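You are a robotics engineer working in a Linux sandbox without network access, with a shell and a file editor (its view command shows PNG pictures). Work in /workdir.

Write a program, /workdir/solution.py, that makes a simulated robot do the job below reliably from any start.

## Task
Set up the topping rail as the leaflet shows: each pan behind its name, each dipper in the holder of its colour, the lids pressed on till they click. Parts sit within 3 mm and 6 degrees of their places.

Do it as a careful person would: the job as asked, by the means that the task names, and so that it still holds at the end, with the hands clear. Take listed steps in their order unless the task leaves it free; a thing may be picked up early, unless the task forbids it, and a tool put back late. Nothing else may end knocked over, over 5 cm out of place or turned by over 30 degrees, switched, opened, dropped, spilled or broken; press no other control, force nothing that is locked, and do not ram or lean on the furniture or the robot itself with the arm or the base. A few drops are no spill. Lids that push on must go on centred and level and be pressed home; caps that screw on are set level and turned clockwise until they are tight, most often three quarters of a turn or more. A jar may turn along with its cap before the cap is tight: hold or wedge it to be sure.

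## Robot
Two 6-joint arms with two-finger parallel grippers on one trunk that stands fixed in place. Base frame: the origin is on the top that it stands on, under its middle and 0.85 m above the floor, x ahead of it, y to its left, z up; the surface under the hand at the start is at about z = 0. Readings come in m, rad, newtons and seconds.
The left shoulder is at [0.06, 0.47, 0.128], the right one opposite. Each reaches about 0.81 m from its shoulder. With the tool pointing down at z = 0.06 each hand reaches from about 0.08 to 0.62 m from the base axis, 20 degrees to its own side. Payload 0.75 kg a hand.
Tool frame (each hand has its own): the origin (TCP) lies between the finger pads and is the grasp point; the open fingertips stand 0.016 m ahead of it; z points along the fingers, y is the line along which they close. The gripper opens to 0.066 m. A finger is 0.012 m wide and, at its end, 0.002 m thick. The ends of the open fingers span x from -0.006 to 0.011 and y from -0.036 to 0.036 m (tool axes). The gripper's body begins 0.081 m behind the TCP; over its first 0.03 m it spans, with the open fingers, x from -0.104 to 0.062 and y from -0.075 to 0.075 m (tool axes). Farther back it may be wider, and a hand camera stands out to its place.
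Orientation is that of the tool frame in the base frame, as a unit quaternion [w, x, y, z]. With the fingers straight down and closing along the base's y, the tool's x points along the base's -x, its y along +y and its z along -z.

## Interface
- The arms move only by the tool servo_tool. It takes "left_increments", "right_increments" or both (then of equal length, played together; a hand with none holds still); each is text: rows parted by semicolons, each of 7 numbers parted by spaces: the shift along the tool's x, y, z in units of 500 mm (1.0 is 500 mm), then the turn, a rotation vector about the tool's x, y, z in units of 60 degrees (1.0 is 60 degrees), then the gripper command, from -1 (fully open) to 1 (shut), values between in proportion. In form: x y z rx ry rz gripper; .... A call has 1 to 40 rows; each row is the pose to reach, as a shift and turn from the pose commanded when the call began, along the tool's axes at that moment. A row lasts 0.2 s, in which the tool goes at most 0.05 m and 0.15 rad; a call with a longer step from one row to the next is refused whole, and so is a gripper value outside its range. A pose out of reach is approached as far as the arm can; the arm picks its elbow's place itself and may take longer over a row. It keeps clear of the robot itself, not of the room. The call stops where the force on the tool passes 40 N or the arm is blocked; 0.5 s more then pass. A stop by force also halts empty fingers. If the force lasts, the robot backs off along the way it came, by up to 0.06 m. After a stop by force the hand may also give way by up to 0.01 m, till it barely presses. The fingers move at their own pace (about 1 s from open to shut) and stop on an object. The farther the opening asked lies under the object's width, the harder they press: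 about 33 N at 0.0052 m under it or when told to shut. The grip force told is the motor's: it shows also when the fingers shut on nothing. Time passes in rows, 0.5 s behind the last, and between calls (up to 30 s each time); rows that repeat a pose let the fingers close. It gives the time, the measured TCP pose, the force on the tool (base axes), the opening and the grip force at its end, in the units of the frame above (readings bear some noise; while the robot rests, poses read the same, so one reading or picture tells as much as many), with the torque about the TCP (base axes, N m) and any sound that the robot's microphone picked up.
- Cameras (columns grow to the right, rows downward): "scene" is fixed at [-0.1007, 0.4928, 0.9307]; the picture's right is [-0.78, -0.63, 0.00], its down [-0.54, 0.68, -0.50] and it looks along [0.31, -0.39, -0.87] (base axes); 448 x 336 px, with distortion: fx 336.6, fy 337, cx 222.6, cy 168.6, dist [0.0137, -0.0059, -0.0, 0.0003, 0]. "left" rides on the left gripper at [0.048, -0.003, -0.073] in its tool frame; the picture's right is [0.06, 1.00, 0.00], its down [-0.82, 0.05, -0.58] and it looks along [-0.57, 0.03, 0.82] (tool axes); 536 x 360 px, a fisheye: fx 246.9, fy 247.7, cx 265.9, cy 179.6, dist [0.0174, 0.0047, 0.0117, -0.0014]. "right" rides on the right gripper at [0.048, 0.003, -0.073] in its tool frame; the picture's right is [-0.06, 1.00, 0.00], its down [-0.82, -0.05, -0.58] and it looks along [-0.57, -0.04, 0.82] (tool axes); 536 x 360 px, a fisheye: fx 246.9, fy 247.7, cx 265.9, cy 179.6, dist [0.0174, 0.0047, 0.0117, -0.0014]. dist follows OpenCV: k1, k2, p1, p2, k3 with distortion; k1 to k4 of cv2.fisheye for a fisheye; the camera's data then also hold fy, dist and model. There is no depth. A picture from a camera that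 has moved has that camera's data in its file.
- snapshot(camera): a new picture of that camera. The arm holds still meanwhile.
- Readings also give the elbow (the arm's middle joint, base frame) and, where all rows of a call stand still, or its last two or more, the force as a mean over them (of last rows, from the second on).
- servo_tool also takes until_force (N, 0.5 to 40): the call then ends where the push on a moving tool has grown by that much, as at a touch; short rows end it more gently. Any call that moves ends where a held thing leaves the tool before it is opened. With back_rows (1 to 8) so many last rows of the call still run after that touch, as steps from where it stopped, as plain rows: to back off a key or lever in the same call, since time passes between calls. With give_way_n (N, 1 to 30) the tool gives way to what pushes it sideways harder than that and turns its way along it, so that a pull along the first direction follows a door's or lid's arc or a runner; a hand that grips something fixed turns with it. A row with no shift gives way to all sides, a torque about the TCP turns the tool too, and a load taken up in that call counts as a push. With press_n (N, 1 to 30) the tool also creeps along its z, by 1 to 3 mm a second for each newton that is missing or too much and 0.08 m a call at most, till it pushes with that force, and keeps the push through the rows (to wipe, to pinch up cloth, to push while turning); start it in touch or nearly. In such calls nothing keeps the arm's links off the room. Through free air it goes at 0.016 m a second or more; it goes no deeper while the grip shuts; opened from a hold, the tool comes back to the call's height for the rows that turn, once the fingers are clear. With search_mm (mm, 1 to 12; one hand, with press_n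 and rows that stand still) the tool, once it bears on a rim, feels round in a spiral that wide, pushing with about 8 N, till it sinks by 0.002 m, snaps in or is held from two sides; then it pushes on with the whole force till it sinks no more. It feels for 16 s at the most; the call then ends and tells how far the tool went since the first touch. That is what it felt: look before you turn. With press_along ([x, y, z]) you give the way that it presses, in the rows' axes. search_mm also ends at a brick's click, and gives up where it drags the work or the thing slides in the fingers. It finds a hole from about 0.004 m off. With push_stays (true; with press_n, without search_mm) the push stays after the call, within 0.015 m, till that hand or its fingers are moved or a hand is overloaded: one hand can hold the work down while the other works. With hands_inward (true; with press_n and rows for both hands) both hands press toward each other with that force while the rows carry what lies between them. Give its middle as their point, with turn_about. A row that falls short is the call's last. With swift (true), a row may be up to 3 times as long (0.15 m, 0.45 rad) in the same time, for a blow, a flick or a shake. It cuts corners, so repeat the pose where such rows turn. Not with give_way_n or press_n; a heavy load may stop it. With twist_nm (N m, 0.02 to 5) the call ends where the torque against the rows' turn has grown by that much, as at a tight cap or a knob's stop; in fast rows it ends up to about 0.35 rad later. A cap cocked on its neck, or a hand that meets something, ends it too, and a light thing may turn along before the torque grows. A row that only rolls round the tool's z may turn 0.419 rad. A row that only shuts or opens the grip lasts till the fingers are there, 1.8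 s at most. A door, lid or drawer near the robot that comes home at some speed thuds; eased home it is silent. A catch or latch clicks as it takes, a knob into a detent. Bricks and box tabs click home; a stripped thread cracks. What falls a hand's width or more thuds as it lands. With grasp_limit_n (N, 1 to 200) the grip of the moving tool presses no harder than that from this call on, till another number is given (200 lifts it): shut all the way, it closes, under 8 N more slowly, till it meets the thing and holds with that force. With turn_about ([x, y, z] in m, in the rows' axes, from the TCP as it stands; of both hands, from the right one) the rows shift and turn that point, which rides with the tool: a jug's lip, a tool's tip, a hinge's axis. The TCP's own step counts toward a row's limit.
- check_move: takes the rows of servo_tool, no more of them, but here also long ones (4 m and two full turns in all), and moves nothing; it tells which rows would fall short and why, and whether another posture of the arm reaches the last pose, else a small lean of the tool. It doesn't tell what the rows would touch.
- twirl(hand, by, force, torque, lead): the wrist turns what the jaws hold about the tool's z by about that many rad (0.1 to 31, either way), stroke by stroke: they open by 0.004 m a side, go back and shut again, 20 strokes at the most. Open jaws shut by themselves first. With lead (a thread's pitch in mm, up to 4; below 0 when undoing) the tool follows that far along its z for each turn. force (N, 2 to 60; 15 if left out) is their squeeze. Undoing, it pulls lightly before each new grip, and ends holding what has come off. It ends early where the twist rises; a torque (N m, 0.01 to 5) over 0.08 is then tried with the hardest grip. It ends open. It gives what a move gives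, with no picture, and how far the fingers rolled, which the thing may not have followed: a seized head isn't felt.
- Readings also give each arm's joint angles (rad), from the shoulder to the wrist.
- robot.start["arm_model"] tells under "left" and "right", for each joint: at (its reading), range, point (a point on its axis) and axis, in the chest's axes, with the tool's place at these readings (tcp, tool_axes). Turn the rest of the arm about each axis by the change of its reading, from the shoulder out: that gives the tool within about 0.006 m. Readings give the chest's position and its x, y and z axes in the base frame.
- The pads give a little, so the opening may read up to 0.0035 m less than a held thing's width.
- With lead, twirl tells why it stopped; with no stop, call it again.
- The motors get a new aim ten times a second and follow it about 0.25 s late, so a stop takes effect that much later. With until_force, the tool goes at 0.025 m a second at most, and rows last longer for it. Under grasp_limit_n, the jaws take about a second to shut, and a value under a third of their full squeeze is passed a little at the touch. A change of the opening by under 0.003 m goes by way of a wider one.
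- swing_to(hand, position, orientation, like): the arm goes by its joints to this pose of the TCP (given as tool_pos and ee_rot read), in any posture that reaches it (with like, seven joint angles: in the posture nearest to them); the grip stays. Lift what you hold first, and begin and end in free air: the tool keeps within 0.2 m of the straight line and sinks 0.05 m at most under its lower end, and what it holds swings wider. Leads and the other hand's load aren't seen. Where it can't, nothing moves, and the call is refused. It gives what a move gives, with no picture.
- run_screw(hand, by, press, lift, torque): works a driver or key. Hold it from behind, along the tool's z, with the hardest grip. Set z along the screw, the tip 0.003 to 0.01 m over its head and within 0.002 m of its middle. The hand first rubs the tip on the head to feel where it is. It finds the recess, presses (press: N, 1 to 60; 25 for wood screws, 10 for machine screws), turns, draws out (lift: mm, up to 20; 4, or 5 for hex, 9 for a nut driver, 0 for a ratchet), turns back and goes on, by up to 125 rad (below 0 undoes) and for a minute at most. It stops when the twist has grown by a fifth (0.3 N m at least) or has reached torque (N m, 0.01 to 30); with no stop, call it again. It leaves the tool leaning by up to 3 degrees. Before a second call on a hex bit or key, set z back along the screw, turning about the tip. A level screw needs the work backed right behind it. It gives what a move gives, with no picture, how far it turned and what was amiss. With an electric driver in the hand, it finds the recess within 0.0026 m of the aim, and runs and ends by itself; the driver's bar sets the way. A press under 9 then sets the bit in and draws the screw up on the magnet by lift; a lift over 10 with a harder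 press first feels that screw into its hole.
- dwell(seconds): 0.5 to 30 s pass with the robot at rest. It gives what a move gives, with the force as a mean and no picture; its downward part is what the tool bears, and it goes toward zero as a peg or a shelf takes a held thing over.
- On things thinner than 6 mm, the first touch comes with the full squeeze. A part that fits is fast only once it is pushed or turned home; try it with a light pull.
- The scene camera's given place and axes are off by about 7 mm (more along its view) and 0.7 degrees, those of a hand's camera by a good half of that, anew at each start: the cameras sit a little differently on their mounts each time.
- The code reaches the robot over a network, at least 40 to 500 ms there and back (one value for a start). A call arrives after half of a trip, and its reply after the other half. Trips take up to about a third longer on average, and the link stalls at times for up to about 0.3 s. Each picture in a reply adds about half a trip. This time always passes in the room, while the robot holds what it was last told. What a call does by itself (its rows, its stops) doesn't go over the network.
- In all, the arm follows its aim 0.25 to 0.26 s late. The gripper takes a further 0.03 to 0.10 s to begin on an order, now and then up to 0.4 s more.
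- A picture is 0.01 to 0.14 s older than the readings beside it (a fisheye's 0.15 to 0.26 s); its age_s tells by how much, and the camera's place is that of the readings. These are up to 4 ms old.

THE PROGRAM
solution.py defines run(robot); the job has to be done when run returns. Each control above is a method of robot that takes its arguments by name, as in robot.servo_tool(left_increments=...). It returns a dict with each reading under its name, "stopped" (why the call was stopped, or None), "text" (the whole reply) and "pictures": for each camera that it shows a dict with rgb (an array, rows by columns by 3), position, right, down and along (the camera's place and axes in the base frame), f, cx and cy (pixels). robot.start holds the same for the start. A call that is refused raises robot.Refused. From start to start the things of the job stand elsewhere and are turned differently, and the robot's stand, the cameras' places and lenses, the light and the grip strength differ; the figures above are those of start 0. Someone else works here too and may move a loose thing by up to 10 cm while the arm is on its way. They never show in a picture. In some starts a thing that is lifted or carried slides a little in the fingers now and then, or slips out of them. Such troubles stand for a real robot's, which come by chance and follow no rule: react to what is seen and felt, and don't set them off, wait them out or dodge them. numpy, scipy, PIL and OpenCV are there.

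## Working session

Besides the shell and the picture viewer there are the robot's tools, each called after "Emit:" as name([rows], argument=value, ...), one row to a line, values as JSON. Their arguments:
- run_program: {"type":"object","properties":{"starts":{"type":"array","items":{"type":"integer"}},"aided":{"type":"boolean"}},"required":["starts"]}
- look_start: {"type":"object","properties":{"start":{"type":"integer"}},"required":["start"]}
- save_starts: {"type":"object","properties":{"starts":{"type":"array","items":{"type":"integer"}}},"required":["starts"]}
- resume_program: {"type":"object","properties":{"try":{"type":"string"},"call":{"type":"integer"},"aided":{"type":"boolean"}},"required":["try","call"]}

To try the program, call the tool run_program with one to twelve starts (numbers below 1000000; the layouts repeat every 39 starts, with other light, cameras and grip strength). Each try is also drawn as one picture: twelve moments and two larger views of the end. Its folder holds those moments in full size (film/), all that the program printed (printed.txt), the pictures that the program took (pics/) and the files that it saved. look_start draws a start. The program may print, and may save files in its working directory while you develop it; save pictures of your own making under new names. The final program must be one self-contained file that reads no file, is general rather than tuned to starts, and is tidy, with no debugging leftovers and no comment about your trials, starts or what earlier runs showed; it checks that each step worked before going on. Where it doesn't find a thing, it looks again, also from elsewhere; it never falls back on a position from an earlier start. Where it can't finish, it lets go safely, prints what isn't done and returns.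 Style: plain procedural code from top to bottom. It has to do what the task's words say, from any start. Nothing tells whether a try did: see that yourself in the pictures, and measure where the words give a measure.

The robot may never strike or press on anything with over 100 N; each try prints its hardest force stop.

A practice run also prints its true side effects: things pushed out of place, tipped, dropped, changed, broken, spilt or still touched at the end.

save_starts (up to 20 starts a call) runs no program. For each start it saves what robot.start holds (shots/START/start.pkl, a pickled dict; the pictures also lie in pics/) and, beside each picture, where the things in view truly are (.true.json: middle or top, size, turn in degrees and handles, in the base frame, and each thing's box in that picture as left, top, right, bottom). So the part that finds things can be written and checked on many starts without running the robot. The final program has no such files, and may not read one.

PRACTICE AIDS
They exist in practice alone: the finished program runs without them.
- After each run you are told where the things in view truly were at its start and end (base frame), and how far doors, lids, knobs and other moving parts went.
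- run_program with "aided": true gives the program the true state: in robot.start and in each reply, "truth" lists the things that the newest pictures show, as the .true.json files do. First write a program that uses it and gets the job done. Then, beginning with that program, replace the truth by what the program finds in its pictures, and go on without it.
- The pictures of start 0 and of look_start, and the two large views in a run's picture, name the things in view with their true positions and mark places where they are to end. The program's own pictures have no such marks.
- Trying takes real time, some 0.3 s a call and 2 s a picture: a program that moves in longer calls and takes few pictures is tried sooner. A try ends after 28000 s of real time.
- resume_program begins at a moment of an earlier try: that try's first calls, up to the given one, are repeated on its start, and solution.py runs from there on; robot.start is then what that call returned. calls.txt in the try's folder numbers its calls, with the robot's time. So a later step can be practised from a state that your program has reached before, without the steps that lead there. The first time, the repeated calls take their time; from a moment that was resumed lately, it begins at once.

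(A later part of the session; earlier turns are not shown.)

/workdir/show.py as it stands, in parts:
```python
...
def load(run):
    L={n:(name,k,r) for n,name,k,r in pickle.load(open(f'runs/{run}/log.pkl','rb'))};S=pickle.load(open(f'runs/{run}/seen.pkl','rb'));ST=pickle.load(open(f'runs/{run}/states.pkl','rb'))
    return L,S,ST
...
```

```bash
cd /workdir; cat src/i_work.py src/j_run.py; cat lib.py show.py jl.py; ls runs; ls runs/011_start4 runs/011_start4/pics | head -80; cat runs/011_start4/notes.txt | cut -c1-200 | head -120
```

```text
# ---------------------------------------------------------------- taking and setting down

SEEN = {"pack": 0.55, "bar": 0.55, "pan": 0.55, "lid": 0.55, "dipper": 0.55}


def tool_in(job, view):
    return true_tool(view["hand"], view["joints"], job["errors"][view["hand"]])


def locate(job, thing, views, spread):
    """Fits a thing's pose to the views. Tells whether they show it there."""
    T, _, share = fit(views, thing["shape"], thing["pose"], spread, screens(job, thing))
    note("locate", thing["kind"], views[-1]["call"], "%.2f" % share, gap(T, thing["pose"]) * 1e3, T[:3, 3] * 1e3) #dbg
    seen(views[-1], thing, T) #dbg
    if share > SEEN[thing["kind"]]:
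        thing["pose"] = T
    return share > SEEN[thing["kind"]]


def check_hold(job, view, looseness):
    """Measures how the hand holds its thing."""
    hand, tool = view["hand"], tool_in(job, view)
    thing = job["held"][hand]
    thing["pose"] = tool @ thing["in_hand"]
    arm = thing["pose"][:3, 3] - carry(tool, [0, 0, FINGERTIP - 0.004])
    J = np.block([[tool[:3, :3], np.cross(tool[:3, :3].T, arm).T], [np.zeros((3, 3)), tool[:3, :3]]])
    spread = J @ np.diag(looseness * np.array([0.002, 0.0007, 0.002, 0.03, 0.05, 0.02])) ** 2 @ J.T
    if read_opening(job, hand) < thing["width"] - 0.006 or not locate(job, thing, [view], spread):
        raise Trouble(f"the {thing['kind']} isn't in the hand as it should be")
    thing["in_hand"] = inverse(tool) @ thing["pose"]


def rail_in(job, view):
    """The rail's pose as this view shows it."""
    T, _, share = fit([view], RAIL, job["rail"]["pose"], spread_of(0.001, 0.001, 0.2, 0.3), screens(job, job["rail"]))
    note("rail", view["call"], "%.2f" % share, gap(T, job["rail"]["pose"]) * 1e3) #dbg
    seen(view, job["rail"], T) #dbg
    if share < 0.45:
        raise Trouble("the rail isn't where it was")
    return T


def take(job, thing, grip):
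    hand, tool = grip["hand"], grip["tool"]
    checkpoint(job, "take") #dbg
    go(job, hand, raised(thing["pose"] @ tool, LOOK_HEIGHT))
    set_opening(job, hand, open_for(thing["kind"], grip))
    views = []
    for height, within in ((0.028, 0.002), (0.0, 0.001)):
        views.append(look(job, hand))
        if not locate(job, thing, views, spread_of(0.003, 0.002, 3 if thing["kind"] == "pack" else 0.7, 3)):
            raise Trouble(f"the {thing['kind']} isn't where it was")
        settle(job, hand, raised(thing["pose"] @ tool, height), within, 5)
    set_opening(job, hand, 0.0)
    thing["width"], thing["in_hand"] = grip["width"], inverse(tool_now(job, hand)) @ thing["pose"]
    thing["in_hand"][1, 3] = inverse(tool)[1, 3]
    note("shut", read_opening(job, hand), job["reading"][hand + "_finger_force"]) #dbg
    if abs(read_opening(job, hand) - grip["width"] + 0.001) > 0.004:
        raise Trouble(f"the fingers missed the {thing['kind']}")
    job["held"][hand] = thing
    slide(job, hand, raised(job["goal"][hand], LOOK_HEIGHT))
    check_hold(job, look(job, hand), 1.0)


def let_go(job, hand, height):
    thing = job["held"][hand]
    set_opening(job, hand, thing["width"] + HANDLING[thing["kind"]]["loose"])
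    job["held"][hand] = None
    note("let go", job["reading"]["text"][-100:]) #dbg
    slide(job, hand, raised(job["goal"][hand], height))


def set_down(job, hand, spot):
    """Sets the held thing on the counter."""
    thing = job["held"][hand]
    go(job, hand, raised(spot @ inverse(thing["in_hand"]), LOOK_HEIGHT))
    check_hold(job, look(job, hand), 0.7)
    settle(job, hand, spot @ inverse(thing["in_hand"]), 0.0015, 4)
    let_go(job, hand, LOOK_HEIGHT)
    thing["pose"] = spot


def set_in(job, hand, place):
    """Sets the held thing into a place on the rail."""
    thing = job["held"][hand]
    kind, handling = thing["kind"], HANDLING[thing["kind"]]
    checkpoint(job, "set_in", place) #dbg

    def target(rail):
        boxes = obstacles(dict(job, things=[dict(job["rail"], pose=rail)]), hand)
        return release_pose(kind, rail @ place, inverse(thing["in_hand"]), thing["width"] + handling["loose"], boxes)

    go(job, hand, waiting_pose(job, kind, target(job["rail"]["pose"])))
    for attempt in range(6):
        view = look(job, hand)
        check_hold(job, view, 0.5)
        rail = rail_in(job, view)
        T = target(rail)
        miss = gap(raised(T, handling["near"]), tool_in(job, view))
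        note("line up", attempt, miss * 1e3) #dbg
        if attempt == 0:
            settle(job, hand, waiting_pose(job, kind, T), 0.0015, 4)
        elif max(np.linalg.norm(miss[:2]), 0.4 * abs(miss[2]), 0.08 * np.linalg.norm(miss[3:])) < handling["within"]:
            break
        settle(job, hand, raised(T, handling["near"]), handling["within"], 5)
    checkpoint(job, "lined", (place, T)) #dbg
    slide(job, hand, T, 0.003)
    note("down", gap(T, tool_now(job, hand)) * 1e3, job["reading"][hand + "_force"], job["reading"].get("sound")) #dbg
    settle(job, hand, T, 0.001, 3)
    if kind == "lid":
        for depth in (0.005, 0.01, 0.015):
            play(job, hand, [raised(job["aim"][hand], -0.005)] * 3)
            note("press", gap(T, tool_now(job, hand)) * 1e3, job["reading"]["text"]) #dbg
        play(job, hand, [raised(job["aim"][hand], 0.015)] * 2)
    look(job, hand) #dbg
    let_go(job, hand, max(LOOK_HEIGHT, handling["wait"][2] - 0.02))
    view = look(job, hand)
    rail = rail_in(job, view)
    thing["pose"] = rail @ place
    locate(job, thing, [view], spread_of(0.002, 0.003, 2, 2))
    note("RESULT", kind, gap(inverse(rail) @ thing["pose"], place) * 1e3) #dbg


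# ---------------------------------------------------------------- the job

PLACES = {"pack": [(None, flat(s * PACK_X, WELL_Y, FLOOR)) for s in (-1, 1)],
          "bar": [(None, flat(s * POCKET_X, WELL_Y, POCKET_FLOOR)) for s in (-1, 1)],
          "pan": [(colour, flat(1.006 * x, WELL_Y, RIM - 0.051)) for colour, x in SLOT_X.items()],
          "lid": [(None, flat(1.006 * x, WELL_Y, RIM - 0.004)) for x in SLOT_X.values()],
          "dipper": [(colour, flat(x, HOLDER_Y, LEDGE)) for colour, x in SLOT_X.items()]}


def new_job(robot):
    job = {"robot": robot, "reading": dict(robot.start), "things": [], "rail": None, "held": dict.fromkeys(HANDS),
           "errors": {hand: np.zeros(17) for hand in HANDS}, "offset": {hand: np.zeros(6) for hand in HANDS},
           "opening": dict.fromkeys(HANDS, WIDEST),
           "places": [{"kind": kind, "colour": colour, "pose": T, "thing": None}
                      for kind in PLACES for colour, T in PLACES[kind]]}
    job["aim"], job["goal"] = ({hand: read_pose(job, hand) for hand in HANDS} for _ in range(2))
    return job


def take_stock(job, views):
    for hand in HANDS[::-1]:
        views += tour(job, hand, survey_poses(hand))
    missing = search(job, views)
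    job["trays"] = map_of(views, "green", TRAY, screens(job))[0] > 0.3
    for thing in job["things"]: note("found", thing["kind"], thing["colour"], thing["pose"][:3, 3] * 1e3, round(np.degrees(yaw_of(thing["pose"])))) #dbg
    if missing:
        raise Trouble(f"not found: {missing}")


def do_step(job, kind):
    for _ in range(8):
        places = [place for place in job["places"] if place["kind"] == kind and place["thing"] is None]
        things = [thing for thing in job["things"] if thing["kind"] == kind and thing["place"] is None]
        if not places:
            return
        thing, grip, place, T = plan_move(job, things, places)
        note("MOVE", kind, grip["hand"], "call", job["robot"].count, thing["pose"][:3, 3] * 1e3, "to", T[:3, 3] * 1e3, "tool", grip["tool"][:3, 3] * 1e3, grip["tool"][:3, 2]) #dbg
        try:
            take(job, thing, grip)
            if place is None:
                set_down(job, grip["hand"], T)
            else:
                set_in(job, grip["hand"], T)
                thing["place"], place["thing"] = place, thing
        except Trouble as trouble:
            note("TROUBLE", trouble) #dbg
            print("TROUBLE", trouble) #dbg
            if job["held"][grip["hand"]]:
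                raise
            set_opening(job, grip["hand"], open_for(kind, grip))
            slide(job, grip["hand"], raised(job["goal"][grip["hand"]], 0.03))
            thing["place"], place["thing"] = place, thing


def run(robot):
    job = new_job(robot)
    take_stock(job, learn_arms(job))
    for kind in PLACES:
        do_step(job, kind)
    for hand in HANDS:
        go(job, hand, PARKED[hand])
import pickle,glob,time,sys
import kin,data,ba
from mont import mont
for f in sorted(glob.glob('src/*.py')): exec(compile(open(f).read(),f,'exec'))
np.set_printoptions(precision=2,suppress=True,linewidth=200)
def key_of(t):
    n=t['name']
    if 'pitcher' in n or not any(k in n for k in ('rail','pan','ice pack','support bar','dipper')): return None
    if 'leaflet' in n: return ('leaflet',None)
    if 'lid' in n: return ('lid',None)
    if 'pan' in n: return ('pan',{'t':'black','m':'yellow','r':'red'}[n[0]])
    return ({'topping rail':'rail','ice pack':'pack','support bar':'bar','dipper':'dipper'}[n],None)
def truth_pose(t):
    T=flat(t['centre'][0],t['centre'][1],t['foot_top_z'][0],np.radians(t['yaw']));return T@pose({'pack':(-.003,0,0),'dipper':(0,-.002,0),'leaflet':(0,-.0965,0)}.get(key_of(t)[0],(0,0,0)))
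def truths(V):
    O=[]
    for v in V:
        for t in v['truth'] or []:
            if key_of(t) and all(np.linalg.norm(truth_pose(t)[:3,3]-o[1][:3,3])>.005 for o in O): O.append((key_of(t),truth_pose(t)))
    return O
def draw(view,items,scale=2,others=()):
    im=cv2.resize(np.uint8((view['rgb'][...,::-1]/255.)**.7*255),None,fx=scale,fy=scale,interpolation=cv2.INTER_CUBIC)
    for (shape,T),c in zip(items,[(0,255,0),(0,0,255),(255,255,0),(255,0,255)]*9):
        for a in visible_edges(view,shape,T,list(others))[1]: cv2.circle(im,tuple(np.int32(np.round((a+.5)*scale-.5))),1,c,-1)
    return im
def note(*a):
    if VERB: print(*a)
VERB=True
from lib import *
def load(run):
    L={n:(name,k,r) for n,name,k,r in pickle.load(open(f'runs/{run}/log.pkl','rb'))};S=pickle.load(open(f'runs/{run}/seen.pkl','rb'));ST=pickle.load(open(f'runs/{run}/states.pkl','rb'))
    return L,S,ST
def state(ST,n=None):
    ks=[k for k in ST if k!='trays'];k=max([k for k in ks if n is None or k<=n] or [min(ks)]);job,extra=pickle.loads(ST[k][1])
    for t in job['things']: t['shape']=SHAPES[t['kind'],t['colour']]
    return job
def view_of(run,L,n,errors):
    h=L[n][1]['camera'];p=dict(L[n][2]['pictures'][h]);p['rgb']=cv2.imread(f'runs/{run}/pics/{n:03d}_{h}.png')[...,::-1].copy()
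    w=[L[m][2][h+'_grip_width'] for m in L if m<n and h+'_grip_width' in L[m][2]][-1]
    return dict(make_view(p,h,w,errors[h]),call=n)
def crop(im,v,items,scale,size):
    c=to_pixels(v,v['camera'],carry(items[-1][1],items[-1][0]['hull']).mean(0))*scale
    x=int(np.clip(c[0]-size[0]/2,0,im.shape[1]-size[0]));y=int(np.clip(c[1]-size[1]/2,0,im.shape[0]-size[1]));return im[y:y+size[1],x:x+size[0]]
if __name__=='__main__':
    run=sys.argv[1];L,S,ST=load(run);job=state(ST);ims=[];sc=float(sys.argv[2])
    for n in map(int,sys.argv[3:]):
        v=view_of(run,L,abs(n),job['errors']);items=sorted([(SHAPES[k],T) for c,_,k,T in S if c==n],key=lambda i:i[0] is not RAIL)
        im=draw(v,items,sc)
        if sc>1.6: im=crop(im,v,items,sc,(600,450)) if items else im[:450,int(268*sc)-300:int(268*sc)+300]
        im=im.copy();cv2.putText(im,str(n),(3,14),0,.5,(0,255,255),1);ims.append(im)
    cv2.imwrite('v/a.png',mont(ims,min(len(ims),3 if sc>1.6 or sc<=1.1 else 2)))
from lib import *
def jlog(run):
    L=pickle.load(open(f'runs/{run}/log.pkl','rb'));job={'reading':dict(L[0][3])};aim={h:read_pose(job,h) for h in HANDS};out=[]
    for n,name,k,r in L[1:]:
        job['reading'].update(r)
        for h in HANDS:
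            if h+'_increments' in k:
                rows=np.array([[float(v) for v in row.split()] for row in k[h+'_increments'].split(';')])
                A=[aim[h]@pose(x[:3]*.5,Rotation.from_rotvec(np.radians(x[3:6]*60)).as_matrix()) for x in rows];aim[h]=A[-1]
                if r['stopped']: aim[h]=read_pose(job,h)
                out.append(dict(n=n,h=h,kind='move',aim=joints_at(h,aim[h]),rows=len(rows),q=joints_at(h,read_pose(job,h)),qr=np.array(r[h+'_joint angles'])[[0,1,3,4,5,6]],F=np.array(r[h+'_force']),t=r['time'],w=r[h+'_grip_width'],aims=[joints_at(h,a) for a in A],heard=r.get('heard')))
            if name=='snapshot' and k['camera']==h:
                p=r['pictures'][h];l,_,rr=np.linalg.svd(np.c_[p["right"], p["down"], p["along"]])
                out.append(dict(n=n,h=h,kind='snap',aim=joints_at(h,aim[h]),q=joints_at(h,pose(p["position"], l @ rr) @ inverse(MOUNT[h]))))
    return out
if __name__=='__main__':
    np.set_printoptions(precision=1,formatter={'float':lambda v:'%5.1f'%v})
    O=[o for o in jlog(sys.argv[1]) if int(sys.argv[2])<=o['n']<=int(sys.argv[3])];ref=O[-1]['q'];print(ref)
    for o in O: print(o['n'],o['kind'],o.get('rows',' '),'aim',(o['aim']-ref)*1e3,'q',(o['q']-ref)*1e3,'pull',(o['aim']-o['q'])*1e3,o.get('F',''))
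002_start1
004_start0
005_start0
005_start13
005_start7
006_start0
007_start40
007_start41
007_start42
007_start46
007_start58
007_start60
007_start67
007_start74
008_start0
008_start13
008_start7
009_start19
010_start13
010_start4
011_start4
012_start4
013_start4
runs/011_start4:
calls.txt
film
film.png
log.pkl
notes.txt
pics
printed.txt
seen.pkl
solution.py
states.pkl

runs/011_start4/pics:
000_left.json
000_left.png
000_right.json
000_right.png
000_scene.json
000_scene.png
005_left.json
005_left.png
008_left.json
008_left.png
010_left.json
010_left.png
013_left.json
013_left.png
015_left.json
015_left.png
021_left.json
021_left.png
023_left.json
023_left.png
026_left.json
026_left.png
028_left.json
028_left.png
031_left.json
031_left.png
037_right.json
037_right.png
039_right.json
039_right.png
042_right.json
042_right.png
044_right.json
044_right.png
047_right.json
047_right.png
053_right.json
053_right.png
055_right.json
055_right.png
058_right.json
058_right.png
060_right.json
060_right.png
063_right.json
063_right.png
068_right.json
068_right.png
070_right.json
070_right.png
073_right.json
073_right.png
075_right.json
075_right.png
077_right.json
077_right.png
080_right.json
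080_right.png
082_right.json
082_right.png
084_right.json
084_right.png
088_left.json
088_left.png
090_left.json
090_left.png
093_left.json
cal left 4 0.8193458531381711
cal left 6 0.865180940258265
cal left 8 0.8104031300073467
cal left 10 0.8213895633955597
cal left 12 0.7961482055537084
cal left 16 0.8384443292463181
cal left 18 0.8425805091754918
cal left 20 0.8478989669300634
cal left 22 0.8343375419619464
cal left 24 0.8703384355889674
cal right 28 0.8231621737306952
cal right 30 0.819463877299339
cal right 32 0.8030671801278778
cal right 34 0.8580107767592665
cal right 36 0.8541307592702405
cal right 40 0.843228169236882
cal right 42 0.8262024455813544
cal right 44 0.8169081598619282
cal right 46 0.8336371554995472
cal right 48 0.8539268317084527
misfits [3.4 1.5 0.5 2.5 0.7 1.1 0.4 0.2 0.3 0.8 2.2 1.1 0.8 1.  1.  0.4 0.3 1.2 0.6 0.6] rail [0.3 0. ] -88.44456564218973 [-6.2 -4.7 -1.5 17.6 15.3 39.2 -4.  -0.4  2.4 -1.8 -2.9 -0.2  0.7  1.1  0.4 
  cand leaflet None [537.  102.9   3.6] -87 0.89 0.94
  cand leaflet None [534.7 132.4   4.4] -87 0.75 0.76
  cand leaflet None [538.5  66.3   4.4] -87 0.69 0.65
  cand leaflet None [533.  176.6   3. ] -87 0.69 0.78
  cand leaflet None [541.1  25.8   4.2] -87 0.62 0.61
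  cand pan black [395.  303.7   5.7] 93 1.01 0.82
  cand pan yellow [238.2 441.6   5.5] 89 1.15 0.76
  cand pan yellow [212.  442.3   4.8] 89 0.64 0.59
  cand pan yellow [ 634.4 -651.3    3.6] -122 0.59 0.62
  cand pan yellow [265.8 441.3   5.5] -90 0.59 0.57
  cand pan yellow [ 629.7 -610.1   -1.9] -89 0.56 0.68
  cand pan yellow [ 660.3 -681.6    6.7] 59 0.54 0.58
  cand pan yellow [247.  469.5   4.9] 163 0.54 0.43
  cand pan yellow [ 638.2 -147.5    2.3] 90 0.52 0.28
  cand pan yellow [ 628.3 -481.7   -0.2] 84 0.52 0.65
  cand pan yellow [ 618.3 -628.1   -1. ] 0 0.50 0.68
  cand pan red [393.  434.2   6.1] 92 1.15 0.76
  cand pan red [376.8 433.5   5.6] -88 0.62 0.56
  cand pan red [421.8 435.1   5.2] 91 0.59 0.58
  cand pack None [279.3 308.8   7.2] 91 1.01 0.83
  cand pack None [139.6 109.2  -0.3] 112 0.95 0.86
  cand pack None [279.6 285.7   7.8] -89 0.67 0.62
  cand pack None [146.1  93.2   2. ] 113 0.61 0.57
  cand pack None [129.7 135.5   0.5] 112 0.59 0.54
cap [np.float32(23.81046), np.float32(732.35986)]
cap [np.float32(201.92633), np.float32(99.62017)]
  cand lid None [ 283.8 -370.7    6.5] -87 1.00 0.82
  cand lid None [ 434.9 -232.7    6.5] 93 0.96 0.83
  cand lid None [ 441.2 -355.     7.5] 93 0.75 0.84
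  cand lid None [ 238.9 -382.4   -4.2] 177 0.63 0.45
  cand dipper black [ 285.2 -187.     5.6] -87 1.09 0.83
  cand dipper black [145.7 364.6   1.3] -18 0.76 0.45
  cand dipper black [159.1 391.1   5. ] 152 0.74 0.41
  cand dipper black [ 195.9 -503.2    3.9] 112 0.72 0.28
  cand dipper black [ -27.  -385.6    4.8] 123 0.72 0.39
  cand dipper black [ 429.7 -733.5    4.4] -1 0.72 0.41
  cand dipper black [ 313.3 -172.9    5.8] 136 0.70 0.53
  cand dipper black [-21.  375.4   0. ] 70 0.70 0.32
  cand dipper black [ 347.4 -185.     5. ] 36 0.70 0.54
  cand dipper black [  70.6 -345.1    3.1] -105 0.69 0.37
  cand dipper black [ 185.3 -472.5    0.3] 177 0.68 0.28
  cand dipper yellow [ 346.7 -183.7    5.7] -87 1.17 0.84
  cand dipper yellow [ 380.6 -175.8    6.4] 110 0.79 0.63
  cand dipper yellow [ 604.1 -659.7    2.7] 172 0.62 0.63
  cand dipper yellow [ 600.6 -465.9    5.5] 39 0.58 0.60
  cand dipper yellow [ 416.3 -723.3    1.9] -118 0.56 0.38
  cand dipper yellow [ 499.5 -491.7    4.4] 6 0.55 0.27
  cand dipper yellow [ 643.3 -431.9   -0.3] 120 0.55 0.68
  cand dipper yellow [ 569.6 -632.9    4.1] 130 0.55 0.49
  cand dipper yellow [ 437.2 -750.4    2.1] 22 0.54 0.42
  cand dipper red [ 223.  -190.1    5.6] -89 1.18 0.86
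  cand dipper red [ 247.4 -176.3    0.9] 146 0.81 0.57
  cand bar None [ 155.1 -102.     0.7] -178 1.05 0.91
  cand bar None [ 287.6 -278.7    6. ] -110 0.95 0.88
  cand bar None [ 152.5 -534.4    3.2] 133 0.75 0.34
  cand bar None [ 77.3 368.7   3.8] 88 0.65 0.48
  cand bar None [ 117.  -393.6    0.7] 42 0.63 0.57
  cand bar None [  4.6 387.3   2. ] -130 0.62 0.47
  cand bar None [432.2  45.4   2.3] -179 0.60 0.52
  cand bar None [154.1 -74.5   1. ] -178 0.59 0.72
found rail None [338.3  39.2   0. ] -88
found leaflet None [537.  102.9   3.6] -87
found pan black [395.  303.7   5.7] 93
found pan yellow [238.2 441.6   5.5] 89
found pan red [393.  434.2   6.1] 92
found pack None [279.3 308.8   7.2] -89
found pack None [139.6 109.2  -0.3] 112
found lid None [ 283.8 -370.7    6.5] -87
found lid None [ 434.9 -232.7    6.5] 93
found lid None [ 441.2 -355.     7.5] 93
found dipper black [ 285.2 -187.     5.6] -87
found dipper yellow [ 346.7 -183.7    5.7] -87
found dipper red [ 223.  -190.1    5.6] -89
found bar None [ 155.1 -102.     0.7] -178
found bar None [ 287.6 -278.7    6. ] -110
plan pack [0.9 1.6 1.  1. ]
MOVE pack left call 83 [279.3 308.8   7.2] to [-62.6  27.3   6. ] tool [-37.    0.   27.7] [ 0.3  0.  -1. ]
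locate pack 86 0.87 [ 1.2  0.5 -0.  -3.3  1.7 -7.6] [280.4 309.2   7.1]
  settle [-0.6  1.7  1.3 11.7  1.6 -9.3]
locate pack 88 0.89 [ 0.1 -0.3 -0.4 -2.4 -4.2  0.3] [280.5 309.    6.8]
  settle [ -1.2   1.7   1.3  10.4  -0.7 -11. ]
  settle [ 1.5  2.7  1.9  3.1 -5.8  3.9]
  settle [ 1.2  1.6 -0.5  1.6  1.   1.6]
  settle [ 0.   1.   0.1  9.  -1.3 -5.2]
  settle [ 0.7  2.4 -0.4  7.5  0.8  0.2]
shut 0.0533 33.0
locate pack 96 0.87 [ 0.6 -0.6 -0.4 -7.4 -4.6  9.4] [276.5 309.3  58.1]
locate pack 98 0.88 [-0.5  0.1  0.2  0.6  5.6 -1.1] [364.  102.  119.3]
rail 98 0.81 [ 0.2 -0.3  0.   1.9  3.2  0.4]
line up 0 [  0.1  -0.9 -77.2  -6.9  -3.8  -3. ]
  settle [-0.1  0.   2.6 -2.8  0.7  2. ]
  settle [ 0.3 -0.2  2.6 -4.2 -0.7  2. ]
  settle [  1.8   0.4   0.9   0.  -10.6   0.5]
  settle [ 0.3  0.8  0.6  2.9 -4.9 -0.8]
  settle [ 0.4 -1.1  0.3 -3.5  1.5 -4.8]
  settle [ 0.1 -1.   2.1 -3.4  1.5 -3.4]
  settle [ 1.6  0.1  0.9  0.9 -8.6  3.6]
  settle [-0.7  2.1 -2.2  6.5 -0.  -4.6]
  settle [-1.1  0.7  0.3  2.3  4.2 -1.9]
```

```bash
cd /workdir; head -30 runs/011_start4/calls.txt | cut -c1-150; tail -5 runs/011_start4/calls.txt | cut -c1-150; ls runs/011_start4/pics | wc -l; ls runs/011_start4/pics | tail -4; du -sh runs; df -h /workdir | tail -1; cat runs/011_start4/printed.txt; ls runs/013_start4 runs/012_start4; python3 -c "
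import pickle
L=pickle.load(open('runs/011_start4/log.pkl','rb'))
for l in L[3:5]: print(l)
"; cat fr.py plantest.py
```

```text
1 4.0 s servo_tool
2 8.8 s servo_tool
3 11.9 s servo_tool
4 12.2 s snapshot
5 16.1 s servo_tool
6 16.3 s snapshot
7 19.9 s servo_tool
8 20.0 s snapshot
9 23.6 s servo_tool
10 23.8 s snapshot
11 27.7 s servo_tool
12 27.9 s snapshot
13 33.0 s servo_tool
14 37.7 s servo_tool
15 40.2 s servo_tool
16 40.5 s snapshot
17 44.2 s servo_tool
18 44.4 s snapshot
19 48.0 s servo_tool
20 48.2 s snapshot
21 52.0 s servo_tool
22 52.2 s snapshot
23 56.1 s servo_tool
24 56.3 s snapshot
25 61.4 s servo_tool
26 66.1 s servo_tool
27 67.6 s servo_tool
28 67.8 s snapshot
29 71.9 s servo_tool
30 72.1 s snapshot
759 1037.7 s servo_tool
760 1037.9 s snapshot
761 1039.7 s servo_tool
762 1044.5 s servo_tool
763 1047.4 s servo_tool
334
808_right.json
808_right.png
811_right.json
811_right.png
539M	runs
/dev/vda        252G  3.0G   79G   4% /
TROUBLE the right arm was stopped: stopped in row 1 (right hand): the force on the tool passed its limit at 40 N (the readings are from after the stop); the commanded pose is now the measured one
runs/012_start4:
calls.txt
film
film.png
log.pkl
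notes.txt
pics
printed.txt
seen.pkl
solution.py
states.pkl

runs/013_start4:
calls.txt
film
film.png
log.pkl
notes.txt
pics
printed.txt
seen.pkl
solution.py
states.pkl
x.pkl
(3, 'servo_tool', {'left_increments': '-0.00484 0.00493 -0.00128 -0.03254 -0.01602 0.11131 -1.00000;-0.00973 0.00984 -0.00257 -0.06606 -0.03324 0.22217 -1.00000;-0.01466 0.01472 -0.00388 -0.10048 -0.05170 0.33258 -1.00000;-0.01964 0.01958 -0.00521 -0.13573 -0.07149 0.44252 -1.00000;-0.02466 0.02441 -0.00656 -0.17175 -0.09266 0.55198 -1.00000;-0.02973 0.02921 -0.00793 -0.20846 -0.11528 0.66096 -1.00000;-0.03484 0.03398 -0.00932 -0.24579 -0.13941 0.76943 -1.00000;-0.03999 0.03871 -0.01073 -0.28366 -0.16512 0.87738 -1.00000;-0.04519 0.04341 -0.01216 -0.32198 -0.19247 0.98480 -1.00000;-0.05043 0.04806 -0.01360 -0.36067 -0.22152 1.09166 -1.00000;-0.05043 0.04806 -0.01360 -0.36067 -0.22152 1.09166 -1.00000;-0.05043 0.04806 -0.01360 -0.36067 -0.22152 1.09166 -1.00000'}, {'stopped': None, 'text': "time: 11.9\nleft_tool_pos: [0.3115, 0.0473, 0.2492]\nleft_ee_rot: [0.182, 0.946, -0.25, 0.096]\nleft_force: [-3.5, 3.0, -4.6]\nleft_mean force: [-3.41, 4.63, -5.05]\nleft_moment: [0.0, -0.14, 0.04]\nleft_grip_width: 0.0659\nleft_finger_force: 0.1\nleft_joint angles: [0.976, 0.197, 0.0, 1.304, 0.152, 1.257, -2.702]\nleft_elbow: [0.1261, 0.3732, 0.4111]\nright_tool_pos: [0.2677, -0.4707, 0.2681]\nright_ee_rot: [-0.001, 0.001, 1.0, 0.007]\nright_force: [5.2, 0.6, 2.9]\nright_mean force: [5.65, 0.27, 2.61]\nright_moment: [-0.07, -0.15, -0.03]\nright_grip_width: 0.0659\nright_finger_force: 0.0\nright_joint angles: [-0.017, -0.489, 0.0, 1.902, 0.014, 1.73, -0.014]\nright_elbow: [-0.0279, -0.469, 0.421]\nleft joints allow a turn about the tool's z of: [0.349, -5.76]\nchest position: [0.0, -0.0, 0.1281]\nchest axes: [[1.0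, 0.0, 0.0], [0.0, 1.0, 0.0], [0.0, 0.0, 1.0]]", 'time': 11.9, 'left_tool_pos': [0.3115, 0.0473, 0.2492], 'left_ee_rot': [0.182, 0.946, -0.25, 0.096], 'left_force': [-3.5, 3.0, -4.6], 'left_mean force': [-3.41, 4.63, -5.05], 'left_moment': [0.0, -0.14, 0.04], 'left_grip_width': 0.0659, 'left_finger_force': 0.1, 'left_joint angles': [0.976, 0.197, 0.0, 1.304, 0.152, 1.257, -2.702], 'left_elbow': [0.1261, 0.3732, 0.4111], 'right_tool_pos': [0.2677, -0.4707, 0.2681], 'right_ee_rot': [-0.001, 0.001, 1.0, 0.007], 'right_force': [5.2, 0.6, 2.9], 'right_mean force': [5.65, 0.27, 2.61], 'right_moment': [-0.07, -0.15, -0.03], 'right_grip_width': 0.0659, 'right_finger_force': 0.0, 'right_joint angles': [-0.017, -0.489, 0.0, 1.902, 0.014, 1.73, -0.014], 'right_elbow': [-0.0279, -0.469, 0.421], "left joints allow a turn about the tool's z of": [0.349, -5.76], 'chest position': [0.0, -0.0, 0.1281], 'chest axes': [[1.0, 0.0, 0.0], [0.0, 1.0, 0.0], [0.0, 0.0, 1.0]], 'truth': [{'name': 'topping rail', 'centre': [0.341, 0.039, 0.043], 'size': [0.281, 0.176, 0.085], 'yaw': -89.0, 'tilt': 0, 'foot_top_z': [0.0, 0.085]}, {'name': 'tapioca pan', 'centre': [0.399, 0.304, 0.033], 'size': [0.088, 0.108, 0.053], 'yaw': -87.0, 'tilt': 0, 'foot_top_z': [0.006, 0.059]}, {'name': 'dipper', 'centre': [0.29, -0.187, 0.064], 'size': [0.038, 0.042, 0.115], 'yaw': -87.0, 'tilt': 0, 'foot_top_z': [0.006, 0.121]}, {'name': 'mango jelly pan', 'centre': [0.242, 0.442, 0.033], 'size': [0.088, 0.108, 0.053], 'yaw': -91.0, 'tilt': 0, 'foot_top_z': [0.006, 0.059]}, {'name': 'dipper', 'centre': [0.352, -0.184, 0.064], 'size': [0.038, 0.042, 0.115], 'yaw': -87.0, 'tilt': 0, 'foot_top_z': [0.006, 0.121]}, {'name': 'red bean pan', 'centre': [0.397, 0.434, 0.033], 'size': [0.088, 0.108, 0.053], 'yaw': -88.0, 'tilt':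 0, 'foot_top_z': [0.006, 0.059]}, {'name': 'dipper', 'centre': [0.228, -0.19, 0.064], 'size': [0.038, 0.042, 0.115], 'yaw': -87.0, 'tilt': 0, 'foot_top_z': [0.006, 0.121]}, {'name': 'ice pack', 'centre': [0.284, 0.307, 0.017], 'size': [0.114, 0.054, 0.022], 'yaw': -89.0, 'tilt': 0, 'foot_top_z': [0.006, 0.028]}, {'name': 'support bar', 'centre': [0.291, -0.278, 0.013], 'size': [0.014, 0.114, 0.014], 'yaw': -110.0, 'tilt': 0, 'foot_top_z': [0.006, 0.02]}, {'name': 'ice pack', 'centre': [0.142, 0.111, 0.011], 'size': [0.114, 0.054, 0.022], 'yaw': 112.0, 'tilt': 0, 'foot_top_z': [0.0, 0.022]}, {'name': 'support bar', 'centre': [0.158, -0.101, 0.007], 'size': [0.014, 0.114, 0.014], 'yaw': 2.0, 'tilt': 0, 'foot_top_z': [0.0, 0.014]}, {'name': 'pan lid', 'centre': [0.438, -0.233, 0.02], 'size': [0.088, 0.108, 0.028], 'yaw': -87.0, 'tilt': 0, 'foot_top_z': [0.006, 0.034]}, {'name': 'pan lid', 'centre': [0.444, -0.355, 0.02], 'size': [0.088, 0.108, 0.028], 'yaw': -87.0, 'tilt': 0, 'foot_top_z': [0.006, 0.034]}, {'name': 'pan lid', 'centre': [0.287, -0.371, 0.02], 'size': [0.088, 0.108, 0.028], 'yaw': -87.0, 'tilt': 0, 'foot_top_z': [0.006, 0.034]}, {'name': 'right topping tray', 'centre': [0.353, -0.287, 0.005], 'size': [0.27, 0.31, 0.009], 'yaw': -87.0, 'tilt': 0, 'foot_top_z': [0.0, 0.009]}, {'name': 'topping rail leaflet', 'centre': [0.636, 0.109, 0.133], 'size': [0.42, 0.193, 0.265], 'yaw': -87.0, 'tilt': 0, 'foot_top_z': [0.0, 0.265]}], 'pictures': {}})
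(4, 'snapshot', {'camera': 'left'}, {'stopped': None, 'text': 'taken', 'taken': '', 'truth': [{'name': 'topping rail', 'centre': [0.341, 0.039, 0.043], 'size': [0.281, 0.176, 0.085], 'yaw': -89.0, 'tilt': 0, 'foot_top_z': [0.0, 0.085]}, {'name': 'tapioca pan', 'centre': [0.399, 0.304, 0.033], 'size': [0.088, 0.108, 0.053], 'yaw': -87.0, 'tilt': 0, 'foot_top_z': [0.006, 0.059]}, {'name': 'dipper', 'centre': [0.29, -0.187, 0.064], 'size': [0.038, 0.042, 0.115], 'yaw': -87.0, 'tilt': 0, 'foot_top_z': [0.006, 0.121]}, {'name': 'mango jelly pan', 'centre': [0.242, 0.442, 0.033], 'size': [0.088, 0.108, 0.053], 'yaw': -91.0, 'tilt': 0, 'foot_top_z': [0.006, 0.059]}, {'name': 'dipper', 'centre': [0.352, -0.184, 0.064], 'size': [0.038, 0.042, 0.115], 'yaw': -87.0, 'tilt': 0, 'foot_top_z': [0.006, 0.121]}, {'name': 'red bean pan', 'centre': [0.397, 0.434, 0.033], 'size': [0.088, 0.108, 0.053], 'yaw': -88.0, 'tilt': 0, 'foot_top_z': [0.006, 0.059]}, {'name': 'dipper', 'centre': [0.228, -0.19, 0.064], 'size': [0.038, 0.042, 0.115], 'yaw': -87.0, 'tilt': 0, 'foot_top_z': [0.006, 0.121]}, {'name': 'ice pack', 'centre': [0.284, 0.307, 0.017], 'size': [0.114, 0.054, 0.022], 'yaw': -89.0, 'tilt': 0, 'foot_top_z': [0.006, 0.028]}, {'name': 'support bar', 'centre': [0.291, -0.278, 0.013], 'size': [0.014, 0.114, 0.014], 'yaw': -110.0, 'tilt': 0, 'foot_top_z': [0.006, 0.02]}, {'name': 'ice pack', 'centre': [0.142, 0.111, 0.011], 'size': [0.114, 0.054, 0.022], 'yaw': 112.0, 'tilt': 0, 'foot_top_z': [0.0, 0.022]}, {'name': 'support bar', 'centre': [0.158, -0.101, 0.007], 'size': [0.014, 0.114, 0.014], 'yaw': 2.0, 'tilt': 0, 'foot_top_z': [0.0, 0.014]}, {'name': 'pan lid', 'centre': [0.438, -0.233, 0.02], 'size': [0.088, 0.108, 0.028], 'yaw': -87.0, 'tilt': 0, 'foot_top_z': [0.006, 0.034]}, {'name':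 'pan lid', 'centre': [0.444, -0.355, 0.02], 'size': [0.088, 0.108, 0.028], 'yaw': -87.0, 'tilt': 0, 'foot_top_z': [0.006, 0.034]}, {'name': 'pan lid', 'centre': [0.287, -0.371, 0.02], 'size': [0.088, 0.108, 0.028], 'yaw': -87.0, 'tilt': 0, 'foot_top_z': [0.006, 0.034]}, {'name': 'right topping tray', 'centre': [0.353, -0.287, 0.005], 'size': [0.27, 0.31, 0.009], 'yaw': -87.0, 'tilt': 0, 'foot_top_z': [0.0, 0.009]}, {'name': 'topping rail leaflet', 'centre': [0.636, 0.109, 0.133], 'size': [0.42, 0.193, 0.265], 'yaw': -87.0, 'tilt': 0, 'foot_top_z': [0.0, 0.265]}], 'pictures': {'left': {'position': array([0.3461, 0.0564, 0.3276]), 'right': array([-0.4546, -0.8345,  0.3113]), 'down': array([-0.7774,  0.5423,  0.3186]), 'along': array([-0.4347, -0.0972, -0.8953]), 'f': 246.9, 'cx': 265.9, 'cy': 179.6, 'fy': 247.7, 'dist': array([ 0.0174,  0.0047,  0.0117, -0.0014]), 'model': 'fisheye', 'age_s': 0.203}}})
from jl import *
np.set_printoptions(precision=1,formatter={'float':lambda v:'%5.1f'%v},linewidth=200)
def rows(run):
    O=jlog(run);L={n:r for n,_,_,r in pickle.load(open(f'runs/{run}/log.pkl','rb'))};out=[]
    for h in HANDS:
        H=[o for o in O if o['h']==h]
        for a,o,s in zip(H,H[1:],H[2:]):
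            if o['kind']!='move' or s['kind']!='snap' or L[o['n']]['stopped']: continue
            A=[a['aim']]+o['aims'];A=[x for x in A if abs(x-A[-1]).max()>1e-4]
            if not A: continue
            d=o['aim']-A[-1];f=L[o['n']][h+'_finger_force'];w=o['w']
            load=0 if f<10 else 'pack' if w>.045 else 'pan' if w<.0115 and tool_at(h,o['q'])[2,3]<.25 and h=='left' else 'x'
            e,T=elbow_and_tool(h,s['q']);wr=carry(T,[0,0,-.12]);r=lambda p:np.linalg.norm((p-SHOULDER[h])[:2])
            out.append((o['n'],h,load,d,s['q']-a['q'],o['aim']-s['q'],r(wr),(wr-e)[:2]@unit((wr-SHOULDER[h])[:2])))
    return out
if __name__=='__main__':
  R=[r for run in sys.argv[1:] for r in rows(run)]
  for j in range(6):
    for sg in (1,-1):
        for h in HANDS:
            S=[r for r in R if r[1]==h and sg*r[3][j]>.008 and sg*r[4][j]>.01]
            if j in(1,2):
                print(j,sg,h,' '.join('%.2f%s:%.0f'%(r[5+j],'' if r[2]==0 else r[2][-1],r[5][j]*1e3) for r in sorted(S,key=lambda r:r[5+j])))
            else: v=np.array([r[5][j]*1e3 for r in S]);print(j,sg,h,len(v),'%.1f %.1f'%(v.mean(),v.std()))
from lib import *
import json,lib
lib.VERB=False
WAYS=[]
lib.note=lambda *a:WAYS.append('%.2f'%a[3]) if a[0]=='way' else None
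def layout(n):
    things=[];trays=np.zeros((len(MAP_X)+2*MARGIN,len(MAP_Y)+2*MARGIN),bool)
    X,Y=np.meshgrid(MAP_X,MAP_Y,indexing='ij')
    for f in glob.glob(f'shots/{n}/pics/*.true.json'):
        for t in json.load(open(f))['things']:
            k=key_of(t)
            if 'topping tray' in t['name']:
                P=carry(inverse(flat(*t['centre'],np.radians(t['yaw']))),np.stack([X,Y,0*X],-1))
                trays[MARGIN:-MARGIN,MARGIN:-MARGIN]|=(abs(P[...,0])<.135)&(abs(P[...,1])<.155)
            if k is None: continue
            T=truth_pose(t)
            if k[0]=='dipper': k=('dipper',list(SLOT_X)[(n+sum(o['kind']=='dipper' for o in things))%3])
            if all(np.linalg.norm(T[:2,3]-o['pose'][:2,3])>.005 for o in things): things.append(new_thing(*k,T))
    job={'errors':{h:np.zeros(17) for h in HANDS},'things':things,'held':{h:None for h in HANDS},'trays':trays}
    job['rail']=[t for t in things if t['kind']=='rail'][0]
    if not any(t['kind']=='leaflet' for t in things):
        x=max([.53]+[carry(t['pose'],t['shape']['hull'])[:,0].max()+.03 for t in things if -.15<t['pose'][1,3]<.28])
        things.append(new_thing('leaflet',None,flat(x,.07,0,-np.pi/2)))
    return job
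PL={'pack':[(None,flat(s*PACK_X,WELL_Y,FLOOR)) for s in (-1,1)],'bar':[(None,flat(s*POCKET_X,WELL_Y,POCKET_FLOOR)) for s in (-1,1)],
 'pan':[(c,flat(x,WELL_Y,RIM-.051)) for c,x in SLOT_X.items()],'lid':[(None,flat(x,WELL_Y,RIM+.002-.006)) for x in SLOT_X.values()],'dipper':[(c,flat(x,HOLDER_Y,LEDGE)) for c,x in SLOT_X.items()]}
if __name__=='__main__':
  for n in eval(sys.argv[1]):
    job=layout(n);out=[];t0=time.time();at=dict(PARKED)
    for kind in PL:
        todo=[t for t in job['things'] if t['kind']==kind];places=[{'colour':c,'pose':T} for c,T in PL[kind]]
        s=kind+':'
        for _ in range(7):
            if not todo: break
            try: t,g,place,T=plan_move(job,todo,places)
            except Trouble as e: s+=' FAIL';break
            h=g['hand'];boxes=obstacles(job,h);a=raised(t['pose']@g['tool'],LOOK_HEIGHT)
            w1=find_way(job,h,at[h],a,boxes,open_for(kind,g))
            boxes=obstacles(job,h,t)
            if place: T=job['rail']['pose']@T;b=waiting_pose(job,kind,release_pose(kind,T,g['tool'],g['width']+HANDLING[kind]['loose'],boxes))
            else: b=raised(T@g['tool'],LOOK_HEIGHT)
            w2=find_way(job,h,a,b,boxes,g['width'],carry(inverse(g['tool']),t['shape']['hull']))
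            at=dict(PARKED);at[h]=b;t['pose']=T
            w3=find_way(job,h,b,PARKED[h],obstacles(job,h),g['width']+.01)
            s+=' %s%d'%(h[0],round(np.degrees(np.arccos(-g['tool'][2,2]))))+''.join(' NOWAY%d'%k for k,w in enumerate((w1,w2,w3)) if w is None)
            if place: todo=[o for o in todo if o is not t];places=[p for p in places if p is not place]
            else: s+='>(%d,%d)'%(T[0,3]*100,T[1,3]*100)
        out.append(s)
    print(n,' | '.join(out),'%.0fs'%(time.time()-t0),WAYS,flush=True);WAYS.clear()
```

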